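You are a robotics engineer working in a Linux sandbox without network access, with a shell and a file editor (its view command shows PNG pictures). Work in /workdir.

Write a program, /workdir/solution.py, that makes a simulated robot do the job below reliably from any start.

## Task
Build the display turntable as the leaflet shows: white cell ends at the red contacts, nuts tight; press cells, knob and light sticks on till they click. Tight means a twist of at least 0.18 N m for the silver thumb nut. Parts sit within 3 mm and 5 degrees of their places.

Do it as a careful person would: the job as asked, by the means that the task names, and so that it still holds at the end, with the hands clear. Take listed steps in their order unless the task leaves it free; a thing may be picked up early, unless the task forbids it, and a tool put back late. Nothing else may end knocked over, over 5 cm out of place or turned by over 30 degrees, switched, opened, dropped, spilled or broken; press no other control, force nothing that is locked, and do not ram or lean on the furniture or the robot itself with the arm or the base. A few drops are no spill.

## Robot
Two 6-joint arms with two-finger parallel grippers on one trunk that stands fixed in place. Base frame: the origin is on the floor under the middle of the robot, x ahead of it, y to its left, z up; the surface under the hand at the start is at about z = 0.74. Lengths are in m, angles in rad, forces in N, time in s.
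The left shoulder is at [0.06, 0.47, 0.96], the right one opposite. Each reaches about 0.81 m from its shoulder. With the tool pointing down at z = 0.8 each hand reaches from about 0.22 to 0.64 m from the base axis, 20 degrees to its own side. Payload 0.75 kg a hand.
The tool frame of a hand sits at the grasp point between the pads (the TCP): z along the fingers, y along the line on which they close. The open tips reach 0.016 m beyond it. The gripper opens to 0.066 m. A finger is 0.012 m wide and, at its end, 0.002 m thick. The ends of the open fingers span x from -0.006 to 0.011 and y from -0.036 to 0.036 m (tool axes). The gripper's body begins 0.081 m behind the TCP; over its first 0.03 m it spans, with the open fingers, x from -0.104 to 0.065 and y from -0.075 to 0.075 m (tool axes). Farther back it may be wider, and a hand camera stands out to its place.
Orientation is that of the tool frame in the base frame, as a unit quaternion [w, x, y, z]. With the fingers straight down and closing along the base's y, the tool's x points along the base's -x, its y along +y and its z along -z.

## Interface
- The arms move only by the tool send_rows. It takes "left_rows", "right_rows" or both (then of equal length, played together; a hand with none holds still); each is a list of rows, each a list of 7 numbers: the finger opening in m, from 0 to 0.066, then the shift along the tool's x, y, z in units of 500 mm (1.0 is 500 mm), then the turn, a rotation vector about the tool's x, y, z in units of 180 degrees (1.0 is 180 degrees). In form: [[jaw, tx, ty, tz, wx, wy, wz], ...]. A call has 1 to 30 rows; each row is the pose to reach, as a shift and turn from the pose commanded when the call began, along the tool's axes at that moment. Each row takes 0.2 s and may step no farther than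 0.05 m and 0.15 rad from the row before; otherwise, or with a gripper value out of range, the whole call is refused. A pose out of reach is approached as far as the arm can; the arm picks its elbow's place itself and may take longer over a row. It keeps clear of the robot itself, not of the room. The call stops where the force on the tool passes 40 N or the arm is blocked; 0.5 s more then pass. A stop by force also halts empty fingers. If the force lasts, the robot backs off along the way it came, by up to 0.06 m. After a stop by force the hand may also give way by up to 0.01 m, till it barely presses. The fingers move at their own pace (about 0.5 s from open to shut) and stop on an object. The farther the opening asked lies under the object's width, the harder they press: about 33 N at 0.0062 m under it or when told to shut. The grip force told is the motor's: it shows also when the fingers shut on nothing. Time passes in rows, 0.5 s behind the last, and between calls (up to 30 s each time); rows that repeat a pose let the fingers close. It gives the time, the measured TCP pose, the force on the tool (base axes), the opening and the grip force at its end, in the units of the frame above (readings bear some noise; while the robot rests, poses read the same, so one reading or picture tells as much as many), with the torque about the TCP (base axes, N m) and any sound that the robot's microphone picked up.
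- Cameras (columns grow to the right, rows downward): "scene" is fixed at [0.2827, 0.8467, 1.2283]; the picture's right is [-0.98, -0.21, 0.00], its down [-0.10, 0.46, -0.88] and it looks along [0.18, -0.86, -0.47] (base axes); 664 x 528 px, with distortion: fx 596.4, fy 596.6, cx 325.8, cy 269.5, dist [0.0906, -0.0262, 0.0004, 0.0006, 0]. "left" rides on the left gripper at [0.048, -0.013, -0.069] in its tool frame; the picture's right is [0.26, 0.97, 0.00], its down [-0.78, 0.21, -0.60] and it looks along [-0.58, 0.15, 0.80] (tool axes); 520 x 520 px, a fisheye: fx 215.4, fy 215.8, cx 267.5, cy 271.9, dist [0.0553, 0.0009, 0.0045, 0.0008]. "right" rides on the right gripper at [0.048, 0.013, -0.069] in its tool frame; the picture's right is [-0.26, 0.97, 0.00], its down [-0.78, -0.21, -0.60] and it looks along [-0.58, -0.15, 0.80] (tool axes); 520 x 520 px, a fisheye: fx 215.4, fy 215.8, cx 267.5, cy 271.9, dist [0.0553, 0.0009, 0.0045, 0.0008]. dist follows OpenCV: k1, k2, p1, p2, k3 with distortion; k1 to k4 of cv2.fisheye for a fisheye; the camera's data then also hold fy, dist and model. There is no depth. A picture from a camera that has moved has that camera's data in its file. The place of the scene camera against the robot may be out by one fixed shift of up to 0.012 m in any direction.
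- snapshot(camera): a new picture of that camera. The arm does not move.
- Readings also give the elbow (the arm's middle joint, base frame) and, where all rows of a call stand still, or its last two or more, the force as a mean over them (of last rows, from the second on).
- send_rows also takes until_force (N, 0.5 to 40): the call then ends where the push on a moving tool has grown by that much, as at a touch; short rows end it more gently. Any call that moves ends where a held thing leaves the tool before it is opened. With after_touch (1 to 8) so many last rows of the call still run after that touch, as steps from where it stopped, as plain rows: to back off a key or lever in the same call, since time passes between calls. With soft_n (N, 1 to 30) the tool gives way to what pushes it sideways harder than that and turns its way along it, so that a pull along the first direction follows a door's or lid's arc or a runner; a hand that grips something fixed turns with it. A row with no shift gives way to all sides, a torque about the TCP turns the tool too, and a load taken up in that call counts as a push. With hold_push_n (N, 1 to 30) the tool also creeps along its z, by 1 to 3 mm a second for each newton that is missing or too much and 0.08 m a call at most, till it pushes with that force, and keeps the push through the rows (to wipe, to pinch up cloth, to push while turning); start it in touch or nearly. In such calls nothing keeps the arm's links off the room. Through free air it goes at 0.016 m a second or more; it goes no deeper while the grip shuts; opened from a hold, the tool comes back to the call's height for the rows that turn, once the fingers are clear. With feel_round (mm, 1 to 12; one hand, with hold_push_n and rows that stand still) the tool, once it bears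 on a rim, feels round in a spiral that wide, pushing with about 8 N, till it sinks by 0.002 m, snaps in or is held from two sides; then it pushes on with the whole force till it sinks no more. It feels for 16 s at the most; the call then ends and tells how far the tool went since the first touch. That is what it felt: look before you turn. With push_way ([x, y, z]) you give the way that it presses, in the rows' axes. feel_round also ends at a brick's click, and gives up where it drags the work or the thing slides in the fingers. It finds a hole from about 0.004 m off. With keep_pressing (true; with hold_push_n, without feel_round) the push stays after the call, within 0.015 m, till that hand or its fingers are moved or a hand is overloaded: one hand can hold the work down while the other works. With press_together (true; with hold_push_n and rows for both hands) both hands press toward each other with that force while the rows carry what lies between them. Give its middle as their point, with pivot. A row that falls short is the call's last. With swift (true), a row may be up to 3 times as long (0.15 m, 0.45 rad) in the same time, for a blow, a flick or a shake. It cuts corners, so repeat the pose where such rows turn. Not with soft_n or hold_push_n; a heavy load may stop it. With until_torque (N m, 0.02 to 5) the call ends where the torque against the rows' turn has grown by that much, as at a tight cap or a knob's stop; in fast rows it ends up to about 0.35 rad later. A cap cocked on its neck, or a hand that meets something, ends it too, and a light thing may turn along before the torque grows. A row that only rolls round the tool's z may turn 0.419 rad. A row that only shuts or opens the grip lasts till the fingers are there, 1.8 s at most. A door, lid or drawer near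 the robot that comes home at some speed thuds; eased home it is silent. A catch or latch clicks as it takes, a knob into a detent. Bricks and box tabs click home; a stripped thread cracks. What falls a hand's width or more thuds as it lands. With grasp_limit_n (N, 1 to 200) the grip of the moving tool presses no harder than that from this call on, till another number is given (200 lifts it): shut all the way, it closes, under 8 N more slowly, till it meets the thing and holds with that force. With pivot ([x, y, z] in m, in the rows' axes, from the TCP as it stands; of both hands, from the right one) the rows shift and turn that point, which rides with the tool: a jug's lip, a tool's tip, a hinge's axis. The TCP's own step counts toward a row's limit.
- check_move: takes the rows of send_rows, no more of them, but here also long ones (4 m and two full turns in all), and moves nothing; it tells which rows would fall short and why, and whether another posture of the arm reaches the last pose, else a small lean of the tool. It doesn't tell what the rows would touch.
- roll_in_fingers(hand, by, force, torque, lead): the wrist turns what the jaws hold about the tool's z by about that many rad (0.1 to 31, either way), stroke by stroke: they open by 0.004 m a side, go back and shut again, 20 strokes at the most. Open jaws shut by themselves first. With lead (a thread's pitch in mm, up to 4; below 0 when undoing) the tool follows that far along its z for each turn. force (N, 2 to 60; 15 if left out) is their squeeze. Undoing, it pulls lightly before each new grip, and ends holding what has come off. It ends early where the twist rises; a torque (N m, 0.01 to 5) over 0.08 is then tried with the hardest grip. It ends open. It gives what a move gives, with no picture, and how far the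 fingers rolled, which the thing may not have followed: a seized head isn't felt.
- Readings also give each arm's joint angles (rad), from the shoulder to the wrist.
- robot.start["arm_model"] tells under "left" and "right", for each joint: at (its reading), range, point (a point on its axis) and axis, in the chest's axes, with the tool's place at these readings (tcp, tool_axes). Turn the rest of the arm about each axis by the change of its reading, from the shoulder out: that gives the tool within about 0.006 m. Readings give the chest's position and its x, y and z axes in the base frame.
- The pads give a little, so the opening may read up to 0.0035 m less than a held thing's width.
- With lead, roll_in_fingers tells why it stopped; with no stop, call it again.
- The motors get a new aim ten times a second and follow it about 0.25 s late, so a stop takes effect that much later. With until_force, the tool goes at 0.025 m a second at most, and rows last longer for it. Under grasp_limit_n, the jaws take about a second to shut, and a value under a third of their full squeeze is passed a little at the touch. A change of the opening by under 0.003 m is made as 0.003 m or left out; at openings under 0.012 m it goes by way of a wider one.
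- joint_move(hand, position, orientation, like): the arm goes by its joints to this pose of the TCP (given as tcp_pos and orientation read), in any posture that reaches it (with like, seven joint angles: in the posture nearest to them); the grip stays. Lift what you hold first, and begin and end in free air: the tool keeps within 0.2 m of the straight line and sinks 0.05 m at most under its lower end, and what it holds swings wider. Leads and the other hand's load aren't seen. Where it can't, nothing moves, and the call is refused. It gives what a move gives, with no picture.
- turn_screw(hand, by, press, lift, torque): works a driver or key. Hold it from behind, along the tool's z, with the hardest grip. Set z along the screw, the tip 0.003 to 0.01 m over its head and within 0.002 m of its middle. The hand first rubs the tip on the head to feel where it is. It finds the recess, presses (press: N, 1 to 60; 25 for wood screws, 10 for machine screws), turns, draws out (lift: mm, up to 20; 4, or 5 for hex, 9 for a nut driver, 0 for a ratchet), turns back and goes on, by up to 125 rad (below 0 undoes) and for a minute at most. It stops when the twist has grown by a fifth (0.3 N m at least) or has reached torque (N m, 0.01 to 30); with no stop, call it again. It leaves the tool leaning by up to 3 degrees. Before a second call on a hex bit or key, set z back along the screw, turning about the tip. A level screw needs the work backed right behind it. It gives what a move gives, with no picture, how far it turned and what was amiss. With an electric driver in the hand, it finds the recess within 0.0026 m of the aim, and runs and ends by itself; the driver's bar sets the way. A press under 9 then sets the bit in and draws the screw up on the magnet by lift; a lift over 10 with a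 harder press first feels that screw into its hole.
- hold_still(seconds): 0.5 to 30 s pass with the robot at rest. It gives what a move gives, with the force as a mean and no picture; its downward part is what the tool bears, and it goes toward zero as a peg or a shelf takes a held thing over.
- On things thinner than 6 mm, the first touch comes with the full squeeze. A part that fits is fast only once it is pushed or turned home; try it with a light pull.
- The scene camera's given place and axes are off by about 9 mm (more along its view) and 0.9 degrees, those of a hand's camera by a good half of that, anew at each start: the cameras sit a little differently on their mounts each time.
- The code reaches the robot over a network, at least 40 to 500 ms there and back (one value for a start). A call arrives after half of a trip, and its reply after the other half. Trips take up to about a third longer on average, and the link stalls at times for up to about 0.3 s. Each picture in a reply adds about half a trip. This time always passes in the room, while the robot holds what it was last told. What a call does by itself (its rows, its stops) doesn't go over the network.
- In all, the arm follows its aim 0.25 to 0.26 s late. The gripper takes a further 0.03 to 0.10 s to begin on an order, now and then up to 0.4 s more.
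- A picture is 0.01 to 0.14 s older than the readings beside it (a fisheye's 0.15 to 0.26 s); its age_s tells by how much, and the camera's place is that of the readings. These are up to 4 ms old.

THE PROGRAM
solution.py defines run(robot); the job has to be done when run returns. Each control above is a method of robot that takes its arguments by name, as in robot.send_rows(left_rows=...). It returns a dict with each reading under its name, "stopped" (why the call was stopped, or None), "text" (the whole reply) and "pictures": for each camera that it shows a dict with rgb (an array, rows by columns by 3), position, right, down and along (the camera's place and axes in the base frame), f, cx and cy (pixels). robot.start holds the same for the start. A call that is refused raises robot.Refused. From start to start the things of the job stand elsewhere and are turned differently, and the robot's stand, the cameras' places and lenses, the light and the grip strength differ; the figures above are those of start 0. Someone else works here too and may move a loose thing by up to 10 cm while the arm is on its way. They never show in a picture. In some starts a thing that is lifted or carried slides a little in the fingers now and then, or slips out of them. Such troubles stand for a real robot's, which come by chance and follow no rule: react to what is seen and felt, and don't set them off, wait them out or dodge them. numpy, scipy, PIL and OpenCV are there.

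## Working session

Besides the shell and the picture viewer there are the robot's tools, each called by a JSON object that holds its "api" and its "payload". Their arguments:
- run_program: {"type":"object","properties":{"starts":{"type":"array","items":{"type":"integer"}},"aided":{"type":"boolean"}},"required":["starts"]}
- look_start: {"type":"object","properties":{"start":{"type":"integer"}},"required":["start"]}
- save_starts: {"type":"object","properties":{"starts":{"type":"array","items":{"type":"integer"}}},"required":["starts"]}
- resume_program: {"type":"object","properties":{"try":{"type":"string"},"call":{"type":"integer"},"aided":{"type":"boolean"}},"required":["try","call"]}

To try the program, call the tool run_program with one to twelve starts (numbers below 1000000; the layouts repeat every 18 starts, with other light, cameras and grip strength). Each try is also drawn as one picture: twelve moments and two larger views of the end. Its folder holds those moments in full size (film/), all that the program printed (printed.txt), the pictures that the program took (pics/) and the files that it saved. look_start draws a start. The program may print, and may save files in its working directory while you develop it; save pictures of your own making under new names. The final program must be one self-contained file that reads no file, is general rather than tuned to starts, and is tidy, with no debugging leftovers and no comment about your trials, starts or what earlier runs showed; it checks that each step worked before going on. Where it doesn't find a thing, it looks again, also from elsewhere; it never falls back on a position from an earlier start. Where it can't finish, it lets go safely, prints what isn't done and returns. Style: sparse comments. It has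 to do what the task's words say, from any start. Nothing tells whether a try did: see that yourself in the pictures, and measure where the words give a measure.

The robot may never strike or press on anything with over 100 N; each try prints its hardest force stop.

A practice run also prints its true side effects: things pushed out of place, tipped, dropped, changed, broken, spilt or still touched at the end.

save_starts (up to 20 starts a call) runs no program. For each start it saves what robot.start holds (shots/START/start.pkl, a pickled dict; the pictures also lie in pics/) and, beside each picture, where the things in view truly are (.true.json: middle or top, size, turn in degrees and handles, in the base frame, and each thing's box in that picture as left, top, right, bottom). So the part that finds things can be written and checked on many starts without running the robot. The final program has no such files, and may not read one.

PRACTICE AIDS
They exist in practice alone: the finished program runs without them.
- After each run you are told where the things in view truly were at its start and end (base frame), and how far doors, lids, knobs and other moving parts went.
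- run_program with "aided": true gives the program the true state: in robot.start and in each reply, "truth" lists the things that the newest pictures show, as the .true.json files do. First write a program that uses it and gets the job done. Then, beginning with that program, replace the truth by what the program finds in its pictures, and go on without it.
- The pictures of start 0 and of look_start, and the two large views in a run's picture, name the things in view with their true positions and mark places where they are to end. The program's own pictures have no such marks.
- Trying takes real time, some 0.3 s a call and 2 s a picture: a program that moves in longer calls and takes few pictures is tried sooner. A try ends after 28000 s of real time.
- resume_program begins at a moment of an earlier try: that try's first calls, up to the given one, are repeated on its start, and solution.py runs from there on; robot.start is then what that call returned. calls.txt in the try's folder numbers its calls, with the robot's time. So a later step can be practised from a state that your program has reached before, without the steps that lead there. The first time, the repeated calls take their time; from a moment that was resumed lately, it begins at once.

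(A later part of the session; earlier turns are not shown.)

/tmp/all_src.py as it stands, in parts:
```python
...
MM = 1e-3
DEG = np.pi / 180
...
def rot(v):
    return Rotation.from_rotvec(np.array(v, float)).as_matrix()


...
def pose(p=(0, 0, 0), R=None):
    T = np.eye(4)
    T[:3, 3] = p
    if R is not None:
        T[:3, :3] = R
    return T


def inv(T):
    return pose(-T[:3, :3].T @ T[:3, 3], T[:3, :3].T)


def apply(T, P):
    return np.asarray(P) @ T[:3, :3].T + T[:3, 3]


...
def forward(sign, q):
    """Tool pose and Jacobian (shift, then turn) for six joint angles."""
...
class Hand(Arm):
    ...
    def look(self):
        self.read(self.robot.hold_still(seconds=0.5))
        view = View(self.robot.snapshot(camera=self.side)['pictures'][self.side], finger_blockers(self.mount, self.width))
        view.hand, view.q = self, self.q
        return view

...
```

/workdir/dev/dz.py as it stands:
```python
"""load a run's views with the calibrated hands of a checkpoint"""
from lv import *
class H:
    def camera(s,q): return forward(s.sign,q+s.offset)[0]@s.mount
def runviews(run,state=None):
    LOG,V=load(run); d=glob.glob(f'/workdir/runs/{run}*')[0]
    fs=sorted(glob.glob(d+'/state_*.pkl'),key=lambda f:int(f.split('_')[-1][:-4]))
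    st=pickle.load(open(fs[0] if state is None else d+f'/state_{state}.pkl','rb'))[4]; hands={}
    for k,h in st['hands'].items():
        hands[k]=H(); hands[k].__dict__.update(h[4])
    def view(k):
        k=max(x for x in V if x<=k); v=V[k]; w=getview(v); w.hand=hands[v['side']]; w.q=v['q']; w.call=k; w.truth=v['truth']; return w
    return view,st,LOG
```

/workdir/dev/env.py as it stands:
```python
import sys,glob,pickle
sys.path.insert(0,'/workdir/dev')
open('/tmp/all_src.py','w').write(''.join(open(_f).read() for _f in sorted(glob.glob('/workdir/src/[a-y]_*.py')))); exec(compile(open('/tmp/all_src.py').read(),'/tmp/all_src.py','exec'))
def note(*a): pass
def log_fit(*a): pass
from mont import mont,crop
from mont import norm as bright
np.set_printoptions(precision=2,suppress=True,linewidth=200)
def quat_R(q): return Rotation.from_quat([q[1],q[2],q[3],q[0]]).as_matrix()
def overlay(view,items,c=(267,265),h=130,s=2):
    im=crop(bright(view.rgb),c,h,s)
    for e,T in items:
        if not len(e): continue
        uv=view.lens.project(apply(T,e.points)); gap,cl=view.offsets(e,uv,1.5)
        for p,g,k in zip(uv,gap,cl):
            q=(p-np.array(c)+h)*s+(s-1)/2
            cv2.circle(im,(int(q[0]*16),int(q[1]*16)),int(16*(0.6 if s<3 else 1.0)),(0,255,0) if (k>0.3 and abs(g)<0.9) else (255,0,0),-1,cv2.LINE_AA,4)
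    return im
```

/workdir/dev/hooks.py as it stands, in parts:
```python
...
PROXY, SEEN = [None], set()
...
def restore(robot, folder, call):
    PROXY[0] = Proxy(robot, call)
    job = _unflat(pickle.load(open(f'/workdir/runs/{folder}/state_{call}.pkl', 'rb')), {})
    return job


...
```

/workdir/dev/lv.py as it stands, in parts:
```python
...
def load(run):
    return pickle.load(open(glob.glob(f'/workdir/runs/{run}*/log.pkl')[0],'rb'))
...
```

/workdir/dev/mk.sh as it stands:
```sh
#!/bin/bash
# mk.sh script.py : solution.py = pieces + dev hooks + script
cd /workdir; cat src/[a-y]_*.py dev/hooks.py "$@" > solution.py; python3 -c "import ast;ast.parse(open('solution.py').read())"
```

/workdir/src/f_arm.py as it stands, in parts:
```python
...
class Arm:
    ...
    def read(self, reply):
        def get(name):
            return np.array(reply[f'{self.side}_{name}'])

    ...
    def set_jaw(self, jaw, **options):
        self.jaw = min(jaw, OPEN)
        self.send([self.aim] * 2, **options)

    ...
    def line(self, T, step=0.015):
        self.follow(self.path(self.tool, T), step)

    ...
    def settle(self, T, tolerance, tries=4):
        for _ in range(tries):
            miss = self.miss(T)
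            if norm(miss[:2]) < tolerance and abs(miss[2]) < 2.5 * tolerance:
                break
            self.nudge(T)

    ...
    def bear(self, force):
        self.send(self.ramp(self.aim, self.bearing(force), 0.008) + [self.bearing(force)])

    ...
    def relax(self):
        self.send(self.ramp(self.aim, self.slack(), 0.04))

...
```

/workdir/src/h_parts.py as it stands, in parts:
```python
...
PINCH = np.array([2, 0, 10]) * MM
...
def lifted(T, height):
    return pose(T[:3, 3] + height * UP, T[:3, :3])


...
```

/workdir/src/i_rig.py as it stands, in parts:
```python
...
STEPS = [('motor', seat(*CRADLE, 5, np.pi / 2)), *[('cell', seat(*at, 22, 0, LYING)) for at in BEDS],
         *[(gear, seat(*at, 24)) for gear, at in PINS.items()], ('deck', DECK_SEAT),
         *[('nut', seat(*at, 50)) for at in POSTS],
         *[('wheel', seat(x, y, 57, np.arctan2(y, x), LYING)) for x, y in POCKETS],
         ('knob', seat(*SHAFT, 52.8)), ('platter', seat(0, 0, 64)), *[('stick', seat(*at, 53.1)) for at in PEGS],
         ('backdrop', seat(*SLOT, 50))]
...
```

```bash
cd /workdir && cut -c1-170 runs/029_start0/printed.txt | head -130; ls runs/038_start0 runs/038_start0/film
```

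```text
   #1 joint_move: 
   #3 send_rows: right joints allow a turn about the tool's z of: [2.967, -2.967]
   #4 hold_still: 
   #25 send_rows: left joints allow a turn about the tool's z of: [2.967, -2.967]
42@97 calibrated 12 0.808 [0.466 0.029] -87.2
45@104 detect deck ((1.03 [518.0 311.0]))
45@104 detect backdrop ((0.95 [637.0 307.0]))
45@104 detect left tray ((0.88 [488.0 311.0]))
48@111 detect deck ()
48@111 detect backdrop ()
48@111 detect left tray ()
48@111 detect nut ((0.64 [675.0 188.0]) (0.61 [610.0 211.0]))
48@111 detect wheel ((1.33 [350.0 227.0]) (1.32 [355.0 407.0]) (1.31 [352.0 287.0]) (1.28 [353.0 347.0]) (-0.1 [690.0 415.0]))
48@111 detect stick ((1.39 [631.0 407.0]) (1 [655.0 248.0]))
52@120 detect platter ((1.29 [559.0 -334.0]))
52@120 detect orange ((1.37 [590.0 -177.0]))
52@120 detect right tray ((0.83 [473.0 -260.0]))
55@125 detect platter ()
55@125 detect orange ()
55@125 detect right tray ()
55@125 detect motor ((1.17 [432.0 -254.0]))
55@125 detect blue ((1.19 [433.0 -176.0]))
55@125 detect green ((1.32 [508.0 -177.0]))
55@125 detect cell ((1.03 [351.0 -308.0]) (0.57 [352.0 -209.0]) (-5.35 [607.0 -150.0]))
55@125 detect knob ((1 [432.0 -334.0]))
58@140 lane (-0.127 0.175) 0.262 0.318 0.306
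== checkpoint 58 t=140 explored
[('e base', [0.47, 0.033]), (' motor', [0.435, -0.25]), ('d deck', [0.516, 0.316])]
58@140 stance [0.365 -0.00225] -87.2 0 0.454
== checkpoint 58 t=140 arranged
61@145 pick motor 0.698 180 [-1.2 0.5 -0.8] [0.3 0.4 -1.4] lean 5.99
64@151   gripped [-0.2 -0.5 -1.3] 26.9
68@158   in hand 0.526 147 [-0.3 0.2 -0.1] [-0.4 -0.1 0.3]
68@158   base True 0.795 488 [0.3 0.2 -0.5]
72@164   peck [-0.8 0.0 12.7] [1.1 -0.6 0.1] [-2.1 -3.7 4.4]
78@170   check True 0.678 142 [-0.9 1.1 0.4] [1.8 1.7 0.4]
== checkpoint 78 t=170 done 0
78@170 stance [0.365 -0.00192] -15 0 21.5
85@187 handle left [0.0 0.3 -0.2] 5.7 8.01
98@204 after haul [-15.5 -6.6 -0.8] -1.95
   #99 send_rows: left joints allow a turn about the tool's z of: [1.396, -4.538] | right joints allow a turn about the tool's z of: [2.443, -3.665]
104@215 handle left [0.0 0.1 -0.6] 13.7 23.8
110@222 handle right [0.2 -0.4 1.2] 13.4 24
126@245 after haul [-1.2 -1.1 -0.2] 2.58
== checkpoint 126 t=245 arranged
130@256 pick cell 0.878 99 [-0.4 -0.1 -2.1] [0.8 -0.0 1.2] lean 1.99
133@262   gripped [0.3 -0.8 0.3] 48.9
137@269   in hand 0.65 71 [0.3 0.4 -0.8] [-0.1 0.2 0.4]
137@269   base True 0.772 612 [-0.4 -3.2 -0.5]
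141@275   peck [-1.5 0.5 22.5] [-1.8 -0.4 7.7] [-2.5 -3.6 2.8]
   #142 send_rows: right joints allow a turn about the tool's z of: [3.142, -2.793] | heard: snap
142@276   down [0.6 0.3 0.4] [-5.4 -8.5 9.9]
150@286   touch [0.6 2.2 1.0] [-3.7 -9.8 2.8]
151@288   bear 9.6 [1.0 2.6 -0.4] [-0.5 2.1 12.9]
152@289   bear 16.8 [1.2 1.5 -0.9] [1.2 3.4 21.6]
153@291   bear 24 [1.1 0.6 -1.2] [-1.3 0.6 28.5]
158@297   check True 0.976 86 [-0.7 0.4 -1.5] [0.0 2.5 0.8]
== checkpoint 158 t=297 done 1
161@303 pick cell 0.836 97 [-0.7 0.6 -2.1] [0.6 -0.0 -0.1] lean 2
163@308   gripped [0.0 0.0 -2.0] 48.9
167@315   in hand 0.697 60 [0.1 0.4 -0.1] [-0.0 0.1 -0.6]
167@315   base True 0.768 502 [0.3 0.3 0.3]
171@320   peck [-1.8 0.0 20.4] [-1.7 -0.1 7.0] [-1.9 -2.4 2.9]
172@322   down [0.7 0.3 2.0] [-4.4 -9.5 10.4]
180@332   touch [2.3 4.1 3.1] [-0.3 0.5 5.2]
181@333   bear 9.6 [1.4 1.4 -0.7] [0.0 1.3 8.8]
182@335   bear 16.8 [1.5 1.3 -1.1] [1.3 3.3 21.0]
183@336   bear 24 [1.8 1.1 -1.6] [2.6 5.2 26.5]
188@342   check True 0.984 88 [-0.6 0.6 -1.6] [0.0 2.2 -0.4]
== checkpoint 188 t=342 done 2
188@342 stance [0.365 0.0453] -96 0.862 6.81
194@354 handle left [1.0 -0.4 0.3] 13.4 24.1
199@360 handle right [0.2 0.1 -0.6] 13.2 23.9
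216@383 after haul [3.5 0.1 0.2] -0.0979
== checkpoint 216 t=383 arranged
220@394 pick orange gear 0.576 121 [-1.8 2.0 -0.6] [0.3 -0.4 0.0] lean 11.9
223@399   gripped [-0.2 -0.1 -0.5] 14.5
227@406   in hand 0.493 96 [0.6 0.5 -0.5] [-0.6 -0.1 0.1]
227@406   base True 0.757 512 [-0.3 -0.2 -0.9]
231@412   peck [-0.5 0.4 24.1] [7.2 0.3 18.7] [1.6 2.2 10.6]
234@416   peck [-0.9 -0.2 23.0] [0.5 -0.2 6.9] [0.7 -0.4 2.2]
235@417   down [1.1 -0.1 2.4] [-0.4 -2.1 13.0]
241@423   check True 0.458 126 [0.4 -0.7 0.8] [-0.5 0.4 -0.0]
== checkpoint 241 t=423 done 3
244@429 pick blue gear 0 95 [0.0 0.0 0.0] [-0.0 0.0 0.0] lean 12
247@433 detect blue ((0.24 [392.0 -237.0]))
250@437 pick blue gear 0.648 95 [-0.7 -0.1 0.8] [0.1 -0.3 0.0] lean 12
255@444   gripped [0.1 0.5 0.7] 14.1
259@452   in hand 0.627 71 [0.5 0.6 -0.2] [-0.3 -0.1 0.1]
259@452   base True 0.676 382 [0.1 -0.2 -0.0]
263@458   peck [-0.2 0.3 23.5] [-0.5 -0.3 7.3] [0.1 0.9 2.8]
264@459   down [-0.2 -0.7 1.2] [-13.1 -15.6 10.1]
270@466   check True 0.75 92 [-0.2 0.5 1.4] [0.5 1.0 0.0]
== checkpoint 270 t=466 done 4
273@472 pick green gear 0.678 96 [-2.0 1.3 0.5] [0.2 -0.3 -0.0] lean 3.98
275@476   gripped [1.2 -1.1 -1.1] 14.3
279@481   in hand 0.615 69 [-0.2 0.5 0.1] [-0.0 -1.0 0.0]
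279@481   base True 0.821 310 [0.4 -0.1 0.3]
283@487   peck [-2.7 -0.7 20.8] [0.0 0.5 4.3] [1.5 2.0 0.5]
284@489   down [0.4 0.0 0.9] [0.0 -0.4 13.4]
290@495   check True 0.674 86 [-0.2 -0.1 2.0] [0.8 1.0 0.0]
== checkpoint 290 t=495 done 5
297@511 pick deck 0.808 627 [-2.8 0.6 1.8] [-0.2 0.5 -0.2] lean 0.483
302@518   gripped [-1.3 1.2 -2.2] 27.3
306@524   in hand 0.709 445 [-1.8 0.0 0.2] [-0.4 -0.5 4.5]
306@524   base False 0 0 [0.0 0.0 0.0]
310@530   peck [-1.1 1.3 26.5] [-0.4 1.2 14.1] [0.6 -0.2 0.7]
311@531   down [0.1 0.1 0.4] [-1.2 1.7 9.7]
317@538   check True 0.769 576 [0.6 0.7 1.9] [0.3 0.1 -0.2]
== checkpoint 317 t=538 done 6
runs/038_start0:
calls.txt
film
film.png
log.pkl
moves.pkl
pics
printed.txt
solution.py
state_545.pkl
state_608.pkl
state_645.pkl
state_721.pkl
state_737.pkl
state_743.pkl
state_756.pkl
state_762.pkl
state_776.pkl
state_782.pkl
state_797.pkl
state_803.pkl
state_815.pkl
state_827.pkl
state_842.pkl
state_849.pkl
state_921.pkl
state_932.pkl
state_948.pkl
state_960.pkl
state_975.pkl
state_982.pkl

runs/038_start0/film:
00_548s.png
01_610s.png
02_678s.png
03_752s.png
04_835s.png
05_926s.png
06_977s.png
07_1085s.png
08_1203s.png
09_1335s.png
10_1480s.png
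11_1596s.png
```

```bash
cd /workdir/dev && python3 lv.py 038 853 861 918 932 941 960 972 982 h=200 s=1.2 cols=4
```

```text
(no output)
```

View /workdir/dev/m1.png

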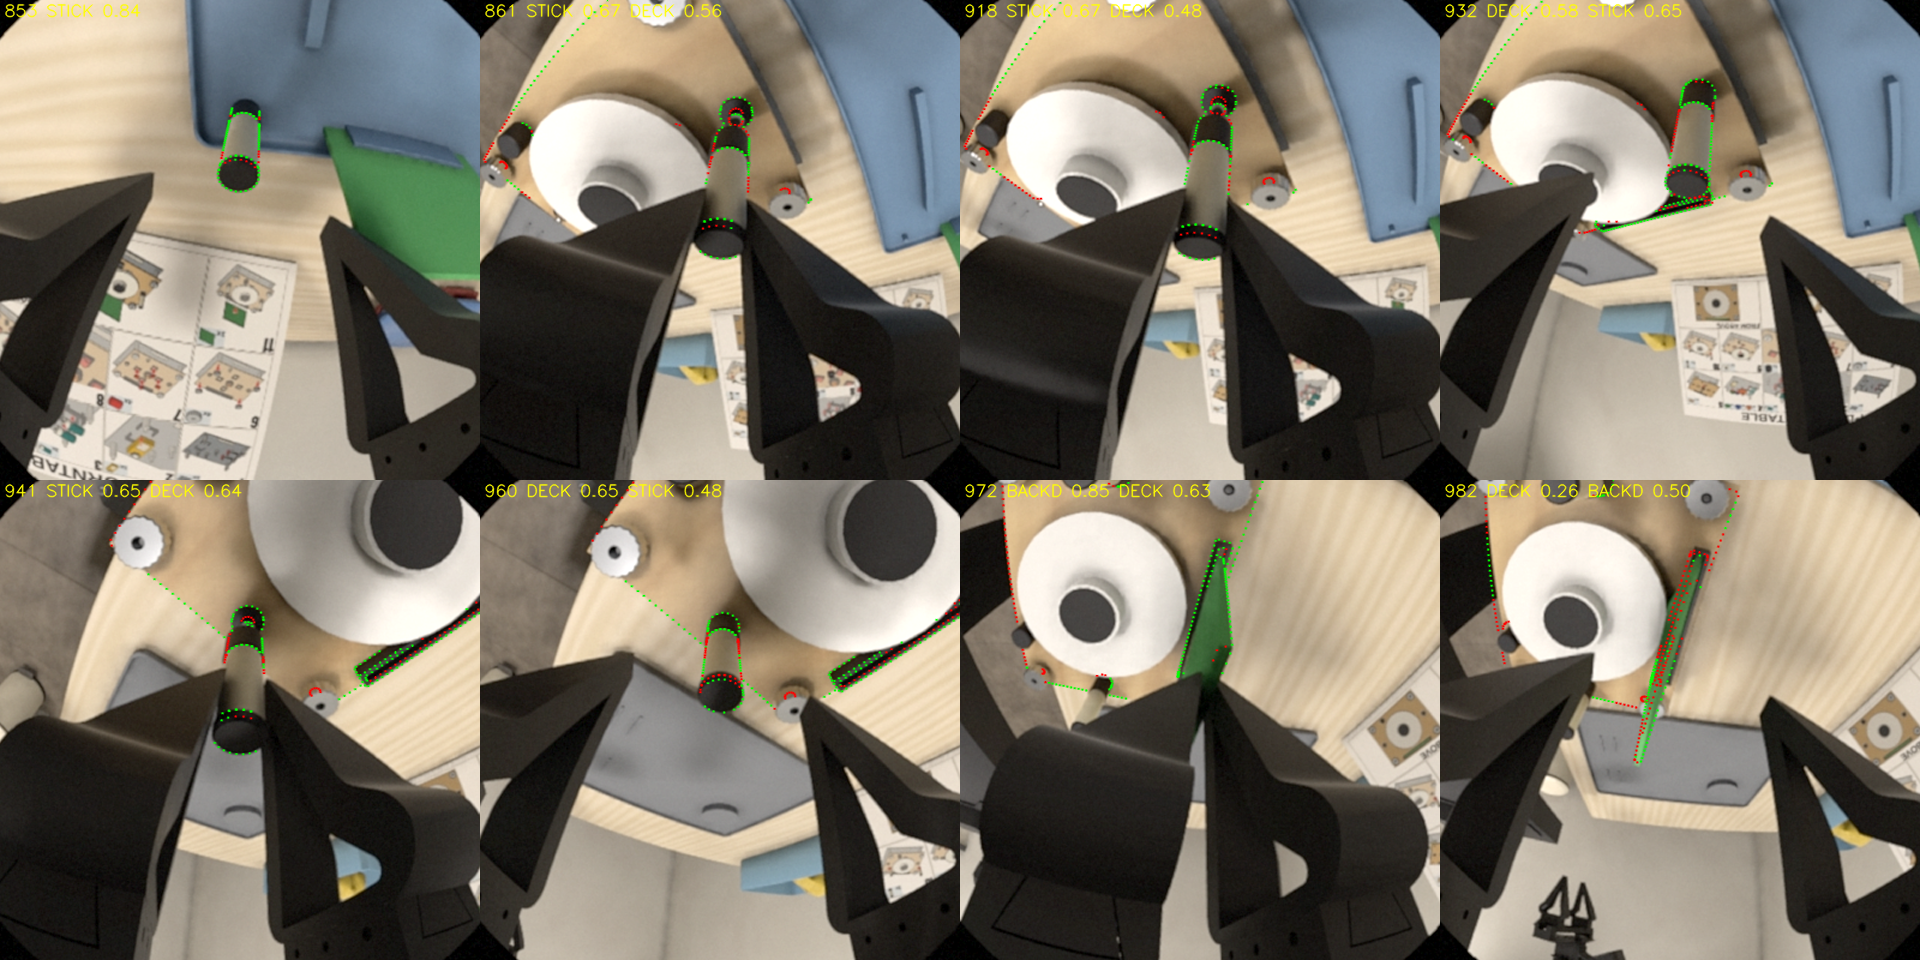

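```bash
cd /workdir/dev && cat > /tmp/a.py <<'E'
from lv import *
LOG,V=load('038')
seen={}
for k in sorted(V):
    for t in V[k]['truth']:
        seen[(t['name'],t.get('id',''),tuple(np.round(np.array(t['centre'][:2])*25)))]=(k,t)
print(V[982]['truth'][0])
for t in V[982]['truth']: print(t['name'],t['centre'],t.get('yaw'),t.get('tilt'),t.get('size'))
E
PYTHONPATH=. python3 /tmp/a.py; tail -5 ../runs/038_start0/calls.txt | cut -c1-200; ls ../runs/038_start0/pics | tail -3; python3 lv.py 038 861 941 982 h=70 s=4.5 cols=3 "c=(275,215)" bare=True
```

```text
979 1588.3 s send_rows
980 1589.9 s send_rows
981 1591.2 s hold_still
982 1591.4 s snapshot
983 1596.1 s send_rows
985_left.png
999_left.json
999_left.pngTraceback (most recent call last):
  File "/tmp/a.py", line 1, in <module>
    from lv import *
  File "/workdir/dev/lv.py", line 2, in <module>
    from env import *
  File "/workdir/dev/env.py", line 3, in <module>
    open('/tmp/all_src.py','w').write(''.join(open(_f).read() for _f in sorted(glob.glob('/workdir/src/[a-y]_*.py')))); exec(compile(open('/tmp/all_src.py').read(),'/tmp/all_src.py','exec'))
                                                                                                                        ~~~~^^^^^^^^^^^^^^^^^^^^^^^^^^^^^^^^^^^^^^^^^^^^^^^^^^^^^^^^^^^^^^^^^^
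  File "/tmp/all_src.py", line 1, in <module>
    import cv2
ModuleNotFoundError: No module named 'cv2'
```

View /workdir/dev/m1.png

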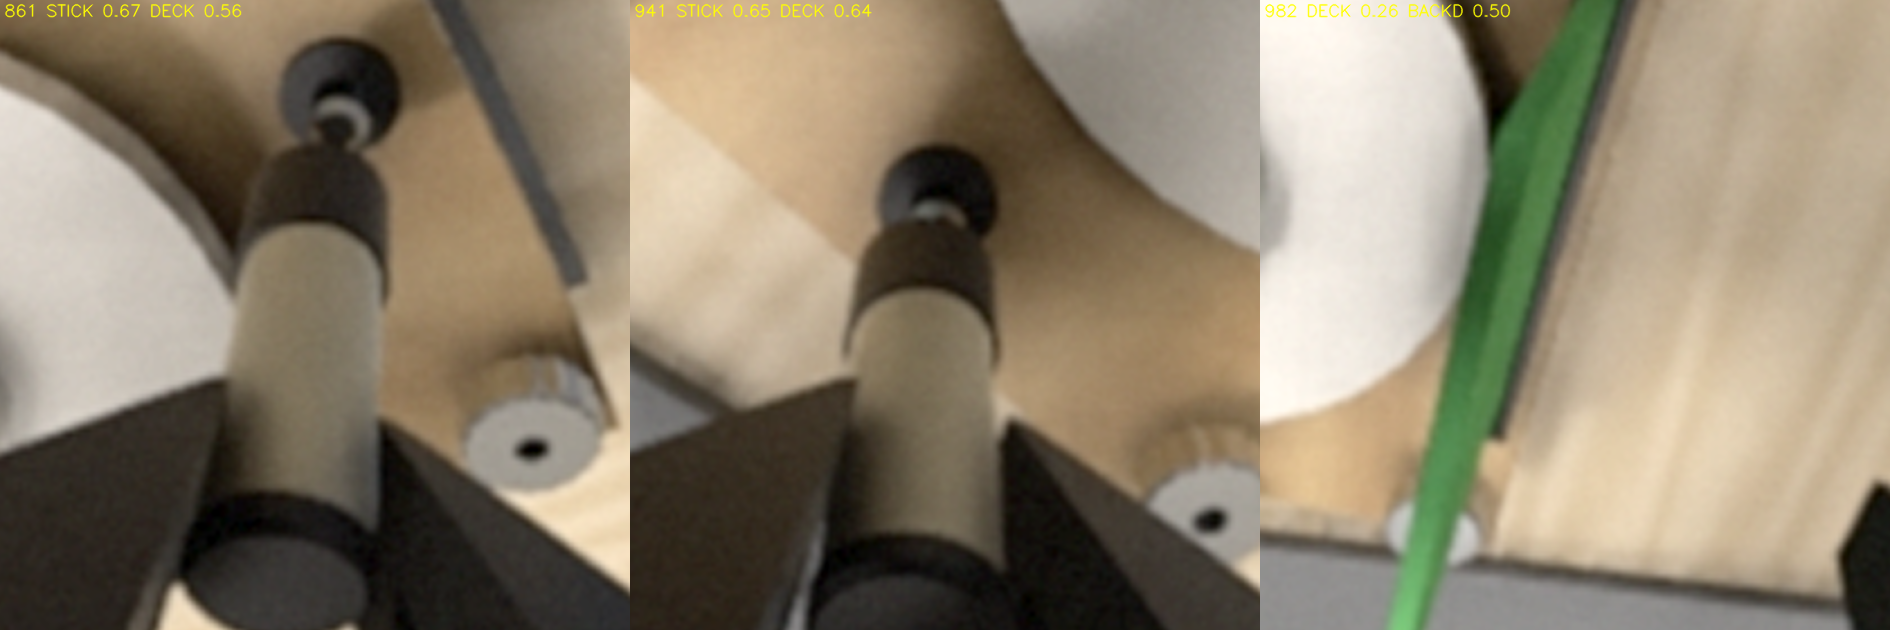

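```bash
cd /workdir/dev && cp /tmp/a.py ./a_tmp.py && python3 a_tmp.py; cat ba.py; sed -n 1,40p ba_parts.py
```

```text
{'name': 'turntable base', 'centre': [0.37, 0.049, 0.77], 'size': [0.21, 0.17, 0.06], 'yaw': -97.0, 'tilt': 0, 'foot_top_z': [0.74, 0.799]}
turntable base [0.37, 0.049, 0.77] -97.0 0 [0.21, 0.17, 0.06]
orange gear [0.369, 0.049, 0.788] -66.0 0 [0.059, 0.059, 0.048]
plywood deck [0.37, 0.048, 0.794] -97.0 0 [0.21, 0.17, 0.017]
red wheel [0.413, 0.042, 0.798] -97.0 90 [0.014, 0.014, 0.016]
red wheel [0.326, 0.053, 0.798] 83.0 90 [0.014, 0.014, 0.016]
red wheel [0.375, 0.092, 0.798] -7.0 90 [0.014, 0.014, 0.016]
red wheel [0.364, 0.005, 0.798] 173.0 90 [0.014, 0.014, 0.016]
round platter [0.37, 0.05, 0.817] 129.0 0 [0.126, 0.126, 0.024]
green backdrop [0.438, 0.041, 0.841] -97.0 7 [0.11, 0.004, 0.1]
round cell [0.356, 0.119, 0.763] -98.0 11 [0.05, 0.026, 0.026]
round cell [0.399, 0.114, 0.763] -97.0 11 [0.05, 0.026, 0.026]
silver thumb nut [0.448, 0.131, 0.799] -128.0 0 [0.026, 0.026, 0.016]
silver thumb nut [0.313, 0.147, 0.799] -150.0 0 [0.026, 0.026, 0.016]
silver thumb nut [0.291, -0.032, 0.799] -153.0 0 [0.026, 0.026, 0.016]
silver thumb nut [0.426, -0.048, 0.799] 126.0 0 [0.026, 0.026, 0.016]
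speed knob [0.296, 0.017, 0.803] -37.0 0 [0.02, 0.02, 0.017]
from env import *
exec(open('/workdir/dev/kit0.py').read())
def cam_pose(c): return pose(c['position'],rot(rotvec(np.array([c['right'],c['down'],c['along']]).T)))
FV,FX=pickle.load(open('/workdir/dev/fingers.pkl','rb'))
def true_mount(s,side):
    x=FX[s,side]*1e-3; return inv(pose(x[:3],rot(x[3:]))@inv(nominal_mount(1 if side=='left' else -1)))
def mkview(s,side,c,jaw=0.066): return View(c,finger_blockers(true_mount(s,side),jaw))
def bundle(build,g0,views,Ts,others,rounds=4,sig=2.0,fixed=(),locks=None):
    g=dict(g0); names=[k for k in g if k not in fixed]; n=len(names)
    for r in range(rounds):
        body=build(g); var=[build({**g,k:g[k]+0.1}) for k in names]
        H=np.eye(n)/sig**2*0.25; b=np.array([g0[k]-g[k] for k in names])/sig**2*0.25; sc=[]
        for i,v in enumerate(views):
            fr=freedom(Ts[i],2*MM,0.7*DEG) if locks is None else locks(i,Ts[i])
            f=v.fit_body(body,Ts[i],fr*(1 if r else 1),others(i,Ts[i])); Ts[i]=T=f.T; sc.append(f.score); v.slopes={}
            e=v.edges(body,T,others(i,T))
            if len(e)<12: continue
            marks=body.outline(inv(T)[:3,3])[2][e.index]; k=marks[:,0].astype(int)
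            X=apply(T,e.points); uv=v.lens.project(X); reach=3 if r<rounds//2 else 1.5; gap,cl=v.offsets(e,uv,reach)
            Jp=np.einsum('na,nak->nk',e.normals,v.lens.flow(X,fr))
            Jg=np.array([((v.lens.project(apply(T,m.lo[k]+(m.hi-m.lo)[k]*marks[:,1:4]))-uv)*e.normals).sum(1)/0.1 for m in var]).T
            w=cl/(1+(gap/(0.6*reach))**2)**2
            A=Jp.T@(Jp*w[:,None])+np.eye(Jp.shape[1])*0.25; B=Jg.T@(Jp*w[:,None]); Ai=np.linalg.inv(A)
            H+=Jg.T@(Jg*w[:,None])-B@Ai@B.T; b+=Jg.T@(w*gap)-B@Ai@(Jp.T@(w*gap))
        d=np.linalg.solve(H,b)
        for k,x in zip(names,d): g[k]+=x
        print('round',r,'score',np.mean(sc).round(3),np.min(sc).round(3),'step',np.abs(d).max().round(2))
    sd=np.sqrt(np.diag(np.linalg.inv(H)))*0.5
    print(', '.join(f"{k}={g[k]:.2f}"+('?' if s>0.4 else '') for k,s in zip(names,sd)))
    return g
from ba import *
exec(open('parts0.py').read())
logs={s:pickle.load(open(f'/workdir/runs/013_start{s}/log.pkl','rb')) for s in (2,16)}
NAME={'motor':'gear motor','cell':'round cell','blue':'blue gear','green':'green gear','orange':'orange gear','platter':'round platter','wheel':'red wheel','nut':'silver thumb nut','backdrop':'green backdrop','deck':'plywood deck'}
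ims=[]; res={}
for name in sys.argv[1:]:
    build,g0=MODELS[name]; body=build(g0); views=[];Ts=[];cams=[]; floor=GREYT if name in('motor','cell','blue','green','orange','knob','platter') else BLUET
    for s,l in logs.items():
        O=[o for o in l if o['name']==name]; p=O[0]['p']
        if name in NAME: t=min([t for o in O for t in o['truth'] if t['name']==NAME[name]],key=lambda t:norm(t['centre']-p)); yaw=t['yaw']*DEG
        else: yaw=0
        if name=='knob':
            o=O[2]; im=cv2.GaussianBlur(o['pic']['rgb'].astype('f4').mean(2),(0,0),5); im[:80]=im[250:]=im[:,:200]=im[:,330:]=255; y,x=np.unravel_index(im.argmin(),im.shape)
            r=o['cam'][:3,:3]@Lens(o['pic']).rays([x,y]); p=o['cam'][:3,3]+r*(0.755-o['cam'][2,3])/r[2]; print('knob',p*1e3,p-O[0]['p'])
        W=pose([p[0],p[1],0.744],rot_z(yaw))
        if name=='cell': W=pose(p,rot_z(yaw)@rot_y(np.pi/2-5*DEG))
        if name=='wheel': W=pose(p,rot_z(yaw+np.pi/2)@rot_y(np.pi/2))
        if name=='deck': W[2,3]=0.755
        if name=='platter': W[2,3]=p[2]-0.012
        free=name in('platter','cell')
        for i in (2,1,0,3):
            o=O[i]; v=View(o['pic'],finger_blockers(o['mount'],o['w'])); back=inv(o['cam']); oth=[(floor,back@pose([*W[:2,3],0.744]))]
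            for sh,tu in (((6,6,4 if free else .3),(5*free+.1,5*free+.1,2)),((1.5,1.5,1 if free else .1),(2*free+.1,2*free+.1,1))):
                f=v.fit_body(body,back@W,freedom(back@pose(W[:3,3]),np.array(sh)*MM,np.array(tu)*DEG),oth); W=o['cam']@f.T
            v.slopes={}; views.append(v); Ts.append(f.T); cams.append(o['cam'])
    def locks(i,T): return freedom(inv(cams[i])@pose((cams[i]@T)[:3,3]),np.array([1,1,0.5 if name=='platter' else .01])*MM,np.array([.5 if free else .01]*2+[.5])*DEG)
    oth=lambda i,T:[(floor,inv(cams[i])@pose([*(cams[i]@T)[:2,3],0.744]))]
    print('==',name); import io,contextlib
    with contextlib.redirect_stdout(io.StringIO()) as o: g=bundle(build,g0,views,Ts,oth,rounds=8,sig=2,locks=locks)
    print('\n'.join(o.getvalue().split('\n')[-3:-1])); W=np.array([(c@T)[:3,3] for c,T in zip(cams,Ts)])*1e3; print('spread',W[:4].std(0),W[4:].std(0),'z',W[::4,2], 'axis',[(c@T)[:3,2] for c,T in zip(cams,Ts)][::4] if free else '')
    body=build(g); h={'deck':200,'backdrop':140,'platter':140}.get(name,70)
    for i in (0,5): ims.append(overlay(views[i],[(views[i].edges(body,Ts[i],oth(i,Ts[i])),Ts[i])],views[i].lens.project(apply(Ts[i],(body.lo.min(0)+body.hi.max(0))/2)),h,175/h))
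mont(ims,'m1.png',4)
```

```bash
cd /workdir/dev && cat > a_tmp.py <<'E'
from dz import *
view,st,LOG=runviews('038',975)
rig=st['rig'][4]['T']; S=rig@STEPS[-1][1]
for m in pickle.load(open('/workdir/runs/038_start0/moves.pkl','rb')):
    if m['call']>=973 and m['side']=='left':
        T=inv(S)@forward(1,m['q']+m['offset'])[0]
        print(m['call'],apply(T,PINCH)*1e3,'axis y',T[:3,1],'w',m['w']*1e3,m['force'])
LOG,V=load('038')
for k in (963,972): print([ (t['centre'],t['yaw'],t['tilt']) for t in V[k]['truth'] if 'backdrop' in t['name']])
E
python3 a_tmp.py; grep -n "stick" parts0.py | cut -c1-400; grep -n "stick\|STICK" -r /workdir/dev/kit0.py | cut -c1-300; python3 - <<'E'
import json,glob,collections
c=collections.Counter()
for f in glob.glob('/workdir/shots/*/*/*scene*.true.json')+glob.glob('/workdir/shots/*/*scene*.true.json'):
    d=json.load(open(f)); d=d if isinstance(d,list) else d.get('things',d)
    for t in d:
        c[(t['name'],tuple(t.get('size',())),t.get('tilt'))]+=1
for k,v in sorted(c.items(),key=str): print(k,v)
E
```

```text
973 [-30.06  -1.69 108.72] axis y [0.01 1.   0.01] w 2.7 [ 7.8 -7.9  0. ]
974 [-31.34  -0.5  108.07] axis y [0.01 1.   0.  ] w 2.7 [ 5.6 -6.  -1. ]
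975 [-31.95  -1.01 101.51] axis y [0.01 1.   0.  ] w 2.7 [-3.4  4.   0.5]
976 [-31.83  -0.91  96.51] axis y [0.01 1.   0.  ] w 2.7 [-0.5 -0.1  2.4]
977 [-31.44  -0.87  96.21] axis y [0.01 1.   0.01] w 2.7 [ 1.2 -1.4 -0.5]
978 [-32.08  -1.77  96.  ] axis y [0.01 1.   0.  ] w 10.7 [-2.2  1.8 -0.9]
979 [-33.15  -1.9  119.4 ] axis y [0.02 1.   0.  ] w 10.7 [ 0.9 -1.3 -3.8]
980 [-33.05  -1.91 120.68] axis y [ 0.02  1.   -0.  ] w 65.69999999999999 [ 0.6 -0.8 -2.5]
983 [-343.3  -185.4   150.09] axis y [-0.99  0.16 -0.  ] w 65.69999999999999 [ 3.7 -1.2 -0.3]
[([0.634, 0.315, 0.794], -91.0, 0)]
[([0.442, 0.037, 0.865], -97.0, 1)]
12:'stick':(lambda g:Body(rod(0,0,g['r0'],0,g['h0'],BLACK),rod(0,0,g['r1'],g['h0'],g['h1'],CREAM),rod(0,0,g['r2'],g['h1'],g['H'],BLACK),shade=0.8,step=2),dict(r0=8,h0=20,r1=8,h1=66,r2=8,H=70)),
('blue gear', (0.029, 0.029, 0.02), 0) 36
('gear motor', (0.058, 0.028, 0.026), 0) 36
('green backdrop', (0.11, 0.004, 0.1), 0) 36
('green gear', (0.041, 0.041, 0.02), 0) 36
('orange gear', (0.059, 0.059, 0.048), 0) 36
('plywood deck', (0.21, 0.17, 0.017), 0) 36
('red wheel', (0.014, 0.014, 0.016), 90) 144
('round cell', (0.05, 0.026, 0.026), 5) 72
('round platter', (0.126, 0.126, 0.024), 0) 10
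('round platter', (0.126, 0.126, 0.024), 10) 6
('round platter', (0.126, 0.126, 0.024), 11) 2
('round platter', (0.126, 0.126, 0.024), 3) 10
('round platter', (0.126, 0.126, 0.024), 4) 6
('round platter', (0.126, 0.126, 0.024), 9) 2
('silver thumb nut', (0.026, 0.026, 0.016), 0) 72
('turntable base', (0.21, 0.17, 0.06), 0) 36
```

```bash
cd /workdir && cat > dev/x8.py <<'E'


def main(robot):
    job = restore(robot, '038_start0', 975)
    hand, part, hold = job.held
    at = STEPS[-1][1]
    def state(label):
        T = inv(job.rig.T @ at) @ hand.tool
        o = PROXY[0].snapshot(camera='scene')
        print(label, apply(T, PINCH) / MM, hand.width / MM, hand.force, [(t['centre'], t['tilt']) for t in o['truth'] if 'backdrop' in t['name']])
    hand.line(lifted(hand.tool, -0.005), 0.005); state('down')
    hand.bear(4); state('bear')
    hand.relax(); state('relax')
    hand.set_jaw(0.011); state('ajar')
    hand.set_jaw(0.04); state('open')
    for k in range(3):
        hand.set_jaw(0); state('shut')
        hand.bear(3); state('bear')
        hand.set_jaw(0.04); hand.relax(); state('open')
    hand.line(lifted(hand.tool, 0.03)); state('up')
E
dev/mk.sh dev/x8.py
```

```text
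(no output)
```

{"api": "resume_program", "payload": {"try": "038_start0", "call": 975, "aided": true}}

```text
start 0: the program ran to its end; ended at 1615 s after 33 calls; force stops 0; side effects: none; picture: runs/039_start0/film.png
truly, at the start (base frame, m): turntable base middle [0.47, 0.033, 0.77], turned -87.0 degrees; gear motor middle [0.435, -0.25, 0.757], turned 0.0 degrees; green gear middle [0.51, -0.172, 0.754], turned -90.0 degrees; blue gear middle [0.435, -0.172, 0.754], turned -90.0 degrees; orange gear middle [0.593, -0.172, 0.768], turned -90.0 degrees; plywood deck middle [0.516, 0.316, 0.763], turned -92.0 degrees; red wheel middle [0.354, 0.411, 0.751], turned -92.0 degrees; red wheel middle [0.352, 0.351, 0.751], turned -92.0 degrees; red wheel middle [0.35, 0.291, 0.751], turned -92.0 degrees; red wheel middle [0.348, 0.231, 0.751], turned -92.0 degrees; round platter middle [0.562, -0.329, 0.767], turned 91.0 degrees; green backdrop middle [0.634, 0.313, 0.794], turned -92.0 degrees; round cell middle [0.354, -0.205, 0.757], turned -90.0 degrees; round cell middle [0.354, -0.305, 0.757], turned -90.0 degrees; silver thumb nut middle [0.398, 0.41, 0.752], turned -92.0 degrees; silver thumb nut middle [0.397, 0.35, 0.752], turned -92.0 degrees
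truly, at the end (base frame, m): turntable base middle [0.37, 0.049, 0.77], turned -97.0 degrees; gear motor middle [0.357, -0.017, 0.759], turned -7.0 degrees; plywood deck middle [0.37, 0.048, 0.794], turned -97.0 degrees; red wheel middle [0.364, 0.005, 0.798], turned 173.0 degrees; round platter middle [0.37, 0.05, 0.817], turned 129.0 degrees; green backdrop middle [0.438, 0.041, 0.841], turned -97.0 degrees; round cell middle [0.356, 0.119, 0.763], turned -98.0 degrees; round cell middle [0.399, 0.114, 0.763], turned -97.0 degrees; silver thumb nut middle [0.448, 0.131, 0.799], turned -128.0 degrees; silver thumb nut middle [0.313, 0.147, 0.799], turned -150.0 degrees; silver thumb nut middle [0.291, -0.032, 0.799], turned -153.0 degrees; silver thumb nut middle [0.426, -0.048, 0.799], turned 126.0 degrees; speed knob middle [0.296, 0.017, 0.803], turned -37.0 degrees; light stick middle [0.359, -0.038, 0.825], turned -131.0 degrees; light stick middle [0.382, 0.135, 0.825], turned -126.0 degrees; deck tray middle [0.486, 0.317, 0.753], turned -92.0 degrees
down [-32.02  -0.93  96.6 ] 2.7 [ 2.1 -0.5  1.1] [([0.443, 0.041, 0.844], 1)]
bear [-32.01  -1.04  94.11] 2.7 [ 2.5 -2.7  7.4] [([0.443, 0.041, 0.841], 1)]
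relax [-31.89  -1.14  94.21] 2.7 [-1.1  1.2 -2.5] [([0.443, 0.041, 0.841], 1)]
ajar [-32.25  -1.92  94.59] 10.7 [-1.4  2.5 -0.4] [([0.441, 0.041, 0.841], 3)]
open [-31.42  -0.55  94.41] 39.9 [ 4.7 -5.1 -0.1] [([0.441, 0.041, 0.841], 3)]
shut [-31.61  -0.89  94.52] 2.7 [ 2.3 -1.8  0. ] [([0.443, 0.04, 0.841], 0)]
bear [-31.74  -0.49  94.33] 2.7 [0.2 0.5 7.2] [([0.443, 0.04, 0.841], 0)]
open [-31.73  -0.59  94.33] 39.9 [ 3.5 -3.6 -1. ] [([0.445, 0.04, 0.841], 1)]
shut [-32.11   0.2   93.56] 2.7 [ 6.7 -6.5  2.1] [([0.444, 0.04, 0.841], 0)]
bear [-32.28  -0.01  93.47] 2.7 [-2.2  1.2  6.5] [([0.444, 0.04, 0.841], 0)]
open [-32.49  -0.03  93.38] 39.9 [ 2.  -3.8 -0.5] [([0.446, 0.04, 0.841], 2)]
shut [-32.65  -0.33  93.67] 2.7 [-1.1 -0.3  0.1] [([0.444, 0.04, 0.841], 0)]
bear [-32.75  -0.37  93.47] 2.7 [ 1.9 -1.6  8.2] [([0.444, 0.04, 0.841], 0)]
open [-32.66   0.19  92.19] 39.9 [ 4.7 -4.5 -0.7] [([0.438, 0.041, 0.841], 7)]
up [-33.99  -0.88 117.68] 39.9 [ 1.2 -1.  -3.4] [([0.438, 0.041, 0.841], 7)]
```

```bash
cd /workdir && cat > dev/x8.py <<'E'


def main(robot):
    job = restore(robot, '038_start0', 975)
    hand, part, hold = job.held
    at = STEPS[-1][1]
    S = job.rig.T @ at
    H = inv(S) @ hand.tool; H[1, 3] -= apply(H, PINCH)[1]; H[2, 3] -= 7.3 * MM
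    def state(label):
        T = inv(S) @ hand.tool
        o = PROXY[0].snapshot(camera='scene')
        return f"{label} {(apply(T, PINCH) / MM)[1:]} {[(t['centre'][0], t['tilt']) for t in o['truth'] if 'backdrop' in t['name']]}"
    for lean, shift in ((0, 0), (0, 0), (1.5, 1.5), (1.5, 1.5), (2.5, 1.5), (2.5, 1.5), (-1.5, -1.5), (-1.5, -1.5), (-2.5, -1.5), (-2.5, -1.5), (0, 0), (0, 1.5), (0, -1.5)):
        T = S @ pose([0, shift * MM, 0], rot([-lean * DEG, 0, 0])) @ H
        hand.line(lifted(T, 0.004)); hand.settle(lifted(T, 0.004), 0.7 * MM, 2)
        hand.line(T, 0.004); hand.bear(3); hand.relax()
        a = state('held')
        hand.set_jaw(0.04); b = state('open')
        hand.read(PROXY[0].hold_still(seconds=3)); c = state('later')
        hand.look()
        print(PROXY[0].calls, lean, shift, a, b, c)
        hand.line(S @ H); hand.set_jaw(0)
E
dev/mk.sh dev/x8.py
```

```text
(no output)
```

{"api": "resume_program", "payload": {"try": "038_start0", "call": 975, "aided": true}}

```text
start 0: the program ran to its end; ended at 1807 s after 190 calls; force stops 0; side effects: tt backdrop is still touched; picture: runs/040_start0/film.png
truly, at the start (base frame, m): turntable base middle [0.47, 0.033, 0.77], turned -87.0 degrees; gear motor middle [0.435, -0.25, 0.757], turned 0.0 degrees; green gear middle [0.51, -0.172, 0.754], turned -90.0 degrees; blue gear middle [0.435, -0.172, 0.754], turned -90.0 degrees; orange gear middle [0.593, -0.172, 0.768], turned -90.0 degrees; plywood deck middle [0.516, 0.316, 0.763], turned -92.0 degrees; red wheel middle [0.354, 0.411, 0.751], turned -92.0 degrees; red wheel middle [0.352, 0.351, 0.751], turned -92.0 degrees; red wheel middle [0.35, 0.291, 0.751], turned -92.0 degrees; red wheel middle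 [0.348, 0.231, 0.751], turned -92.0 degrees; round platter middle [0.562, -0.329, 0.767], turned 91.0 degrees; green backdrop middle [0.634, 0.313, 0.794], turned -92.0 degrees; round cell middle [0.354, -0.205, 0.757], turned -90.0 degrees; round cell middle [0.354, -0.305, 0.757], turned -90.0 degrees; silver thumb nut middle [0.398, 0.41, 0.752], turned -92.0 degrees; silver thumb nut middle [0.397, 0.35, 0.752], turned -92.0 degrees
truly, at the end (base frame, m): turntable base middle [0.37, 0.049, 0.77], turned -97.0 degrees; gear motor middle [0.357, -0.017, 0.759], turned -7.0 degrees; plywood deck middle [0.37, 0.048, 0.794], turned -97.0 degrees; round platter middle [0.37, 0.05, 0.817], turned 129.0 degrees; green backdrop middle [0.443, 0.04, 0.841], turned -97.0 degrees; round cell middle [0.356, 0.119, 0.763], turned -98.0 degrees; round cell middle [0.399, 0.114, 0.763], turned -97.0 degrees; silver thumb nut middle [0.448, 0.131, 0.799], turned -128.0 degrees; silver thumb nut middle [0.313, 0.147, 0.799], turned -150.0 degrees; silver thumb nut middle [0.291, -0.032, 0.799], turned -153.0 degrees; silver thumb nut middle [0.426, -0.048, 0.799], turned 126.0 degrees; speed knob middle [0.296, 0.017, 0.803], turned -37.0 degrees; light stick middle [0.359, -0.038, 0.825], turned -131.0 degrees; light stick middle [0.382, 0.135, 0.826], turned -126.0 degrees; deck tray middle [0.486, 0.317, 0.753], turned -92.0 degrees; gear tray middle [0.475, -0.255, 0.747], turned -90.0 degrees
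987 0 0 held [-0.61 94.41] [(0.443, 1)] open [ 0.35 94.25] [(0.443, 1)] later [ 0.39 94.46] [(0.443, 1)]
1001 0 0 held [ 0.39 94.8 ] [(0.444, 0)] open [ 1.08 94.63] [(0.444, 0)] later [ 0.77 94.64] [(0.444, 0)]
1016 1.5 1.5 held [ 3.03 92.97] [(0.445, 2)] open [ 4.58 93.63] [(0.449, 7)] later [ 4.62 93.73] [(0.449, 7)]
1031 1.5 1.5 held [ 2.64 91.91] [(0.445, 2)] open [ 3.98 91.96] [(0.445, 2)] later [ 3.82 92.07] [(0.445, 2)]
1046 2.5 1.5 held [ 4.65 91.99] [(0.446, 3)] open [ 5.86 92.02] [(0.449, 7)] later [ 5.67 92.03] [(0.449, 7)]
1061 2.5 1.5 held [ 4.54 92.89] [(0.446, 3)] open [ 4.31 92.99] [(0.449, 7)] later [ 4.6  93.29] [(0.449, 7)]
1076 -1.5 -1.5 held [-2.32 92.13] [(0.442, 2)] open [-2.32 92.22] [(0.442, 2)] later [-2.23 92.32] [(0.442, 2)]
1090 -1.5 -1.5 held [-2.97 97.  ] [(0.442, 2)] open [-2.3  97.41] [(0.438, 7)] later [-2.44 97.23] [(0.438, 7)]
1104 -2.5 -1.5 held [-5.3  96.16] [(0.441, 3)] open [-5.2  96.26] [(0.438, 7)] later [-5.11 96.46] [(0.438, 7)]
1119 -2.5 -1.5 held [-5.4  94.67] [(0.441, 4)] open [-4.74 94.1 ] [(0.438, 7)] later [-4.96 93.79] [(0.438, 7)]
1134 0 0 held [-0.34 96.52] [(0.444, 0)] open [-0.67 96.62] [(0.444, 0)] later [-0.55 97.03] [(0.444, 0)]
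1149 0 1.5 held [ 0.43 95.39] [(0.444, 0)] open [ 1.26 95.33] [(0.444, 0)] later [ 1.05 95.33] [(0.444, 0)]
1163 0 -1.5 held [-1.24 94.02] [(0.443, 1)] open [ 0.18 94.07] [(0.44, 4)] later [ 0.1  94.17] [(0.44, 4)]
```

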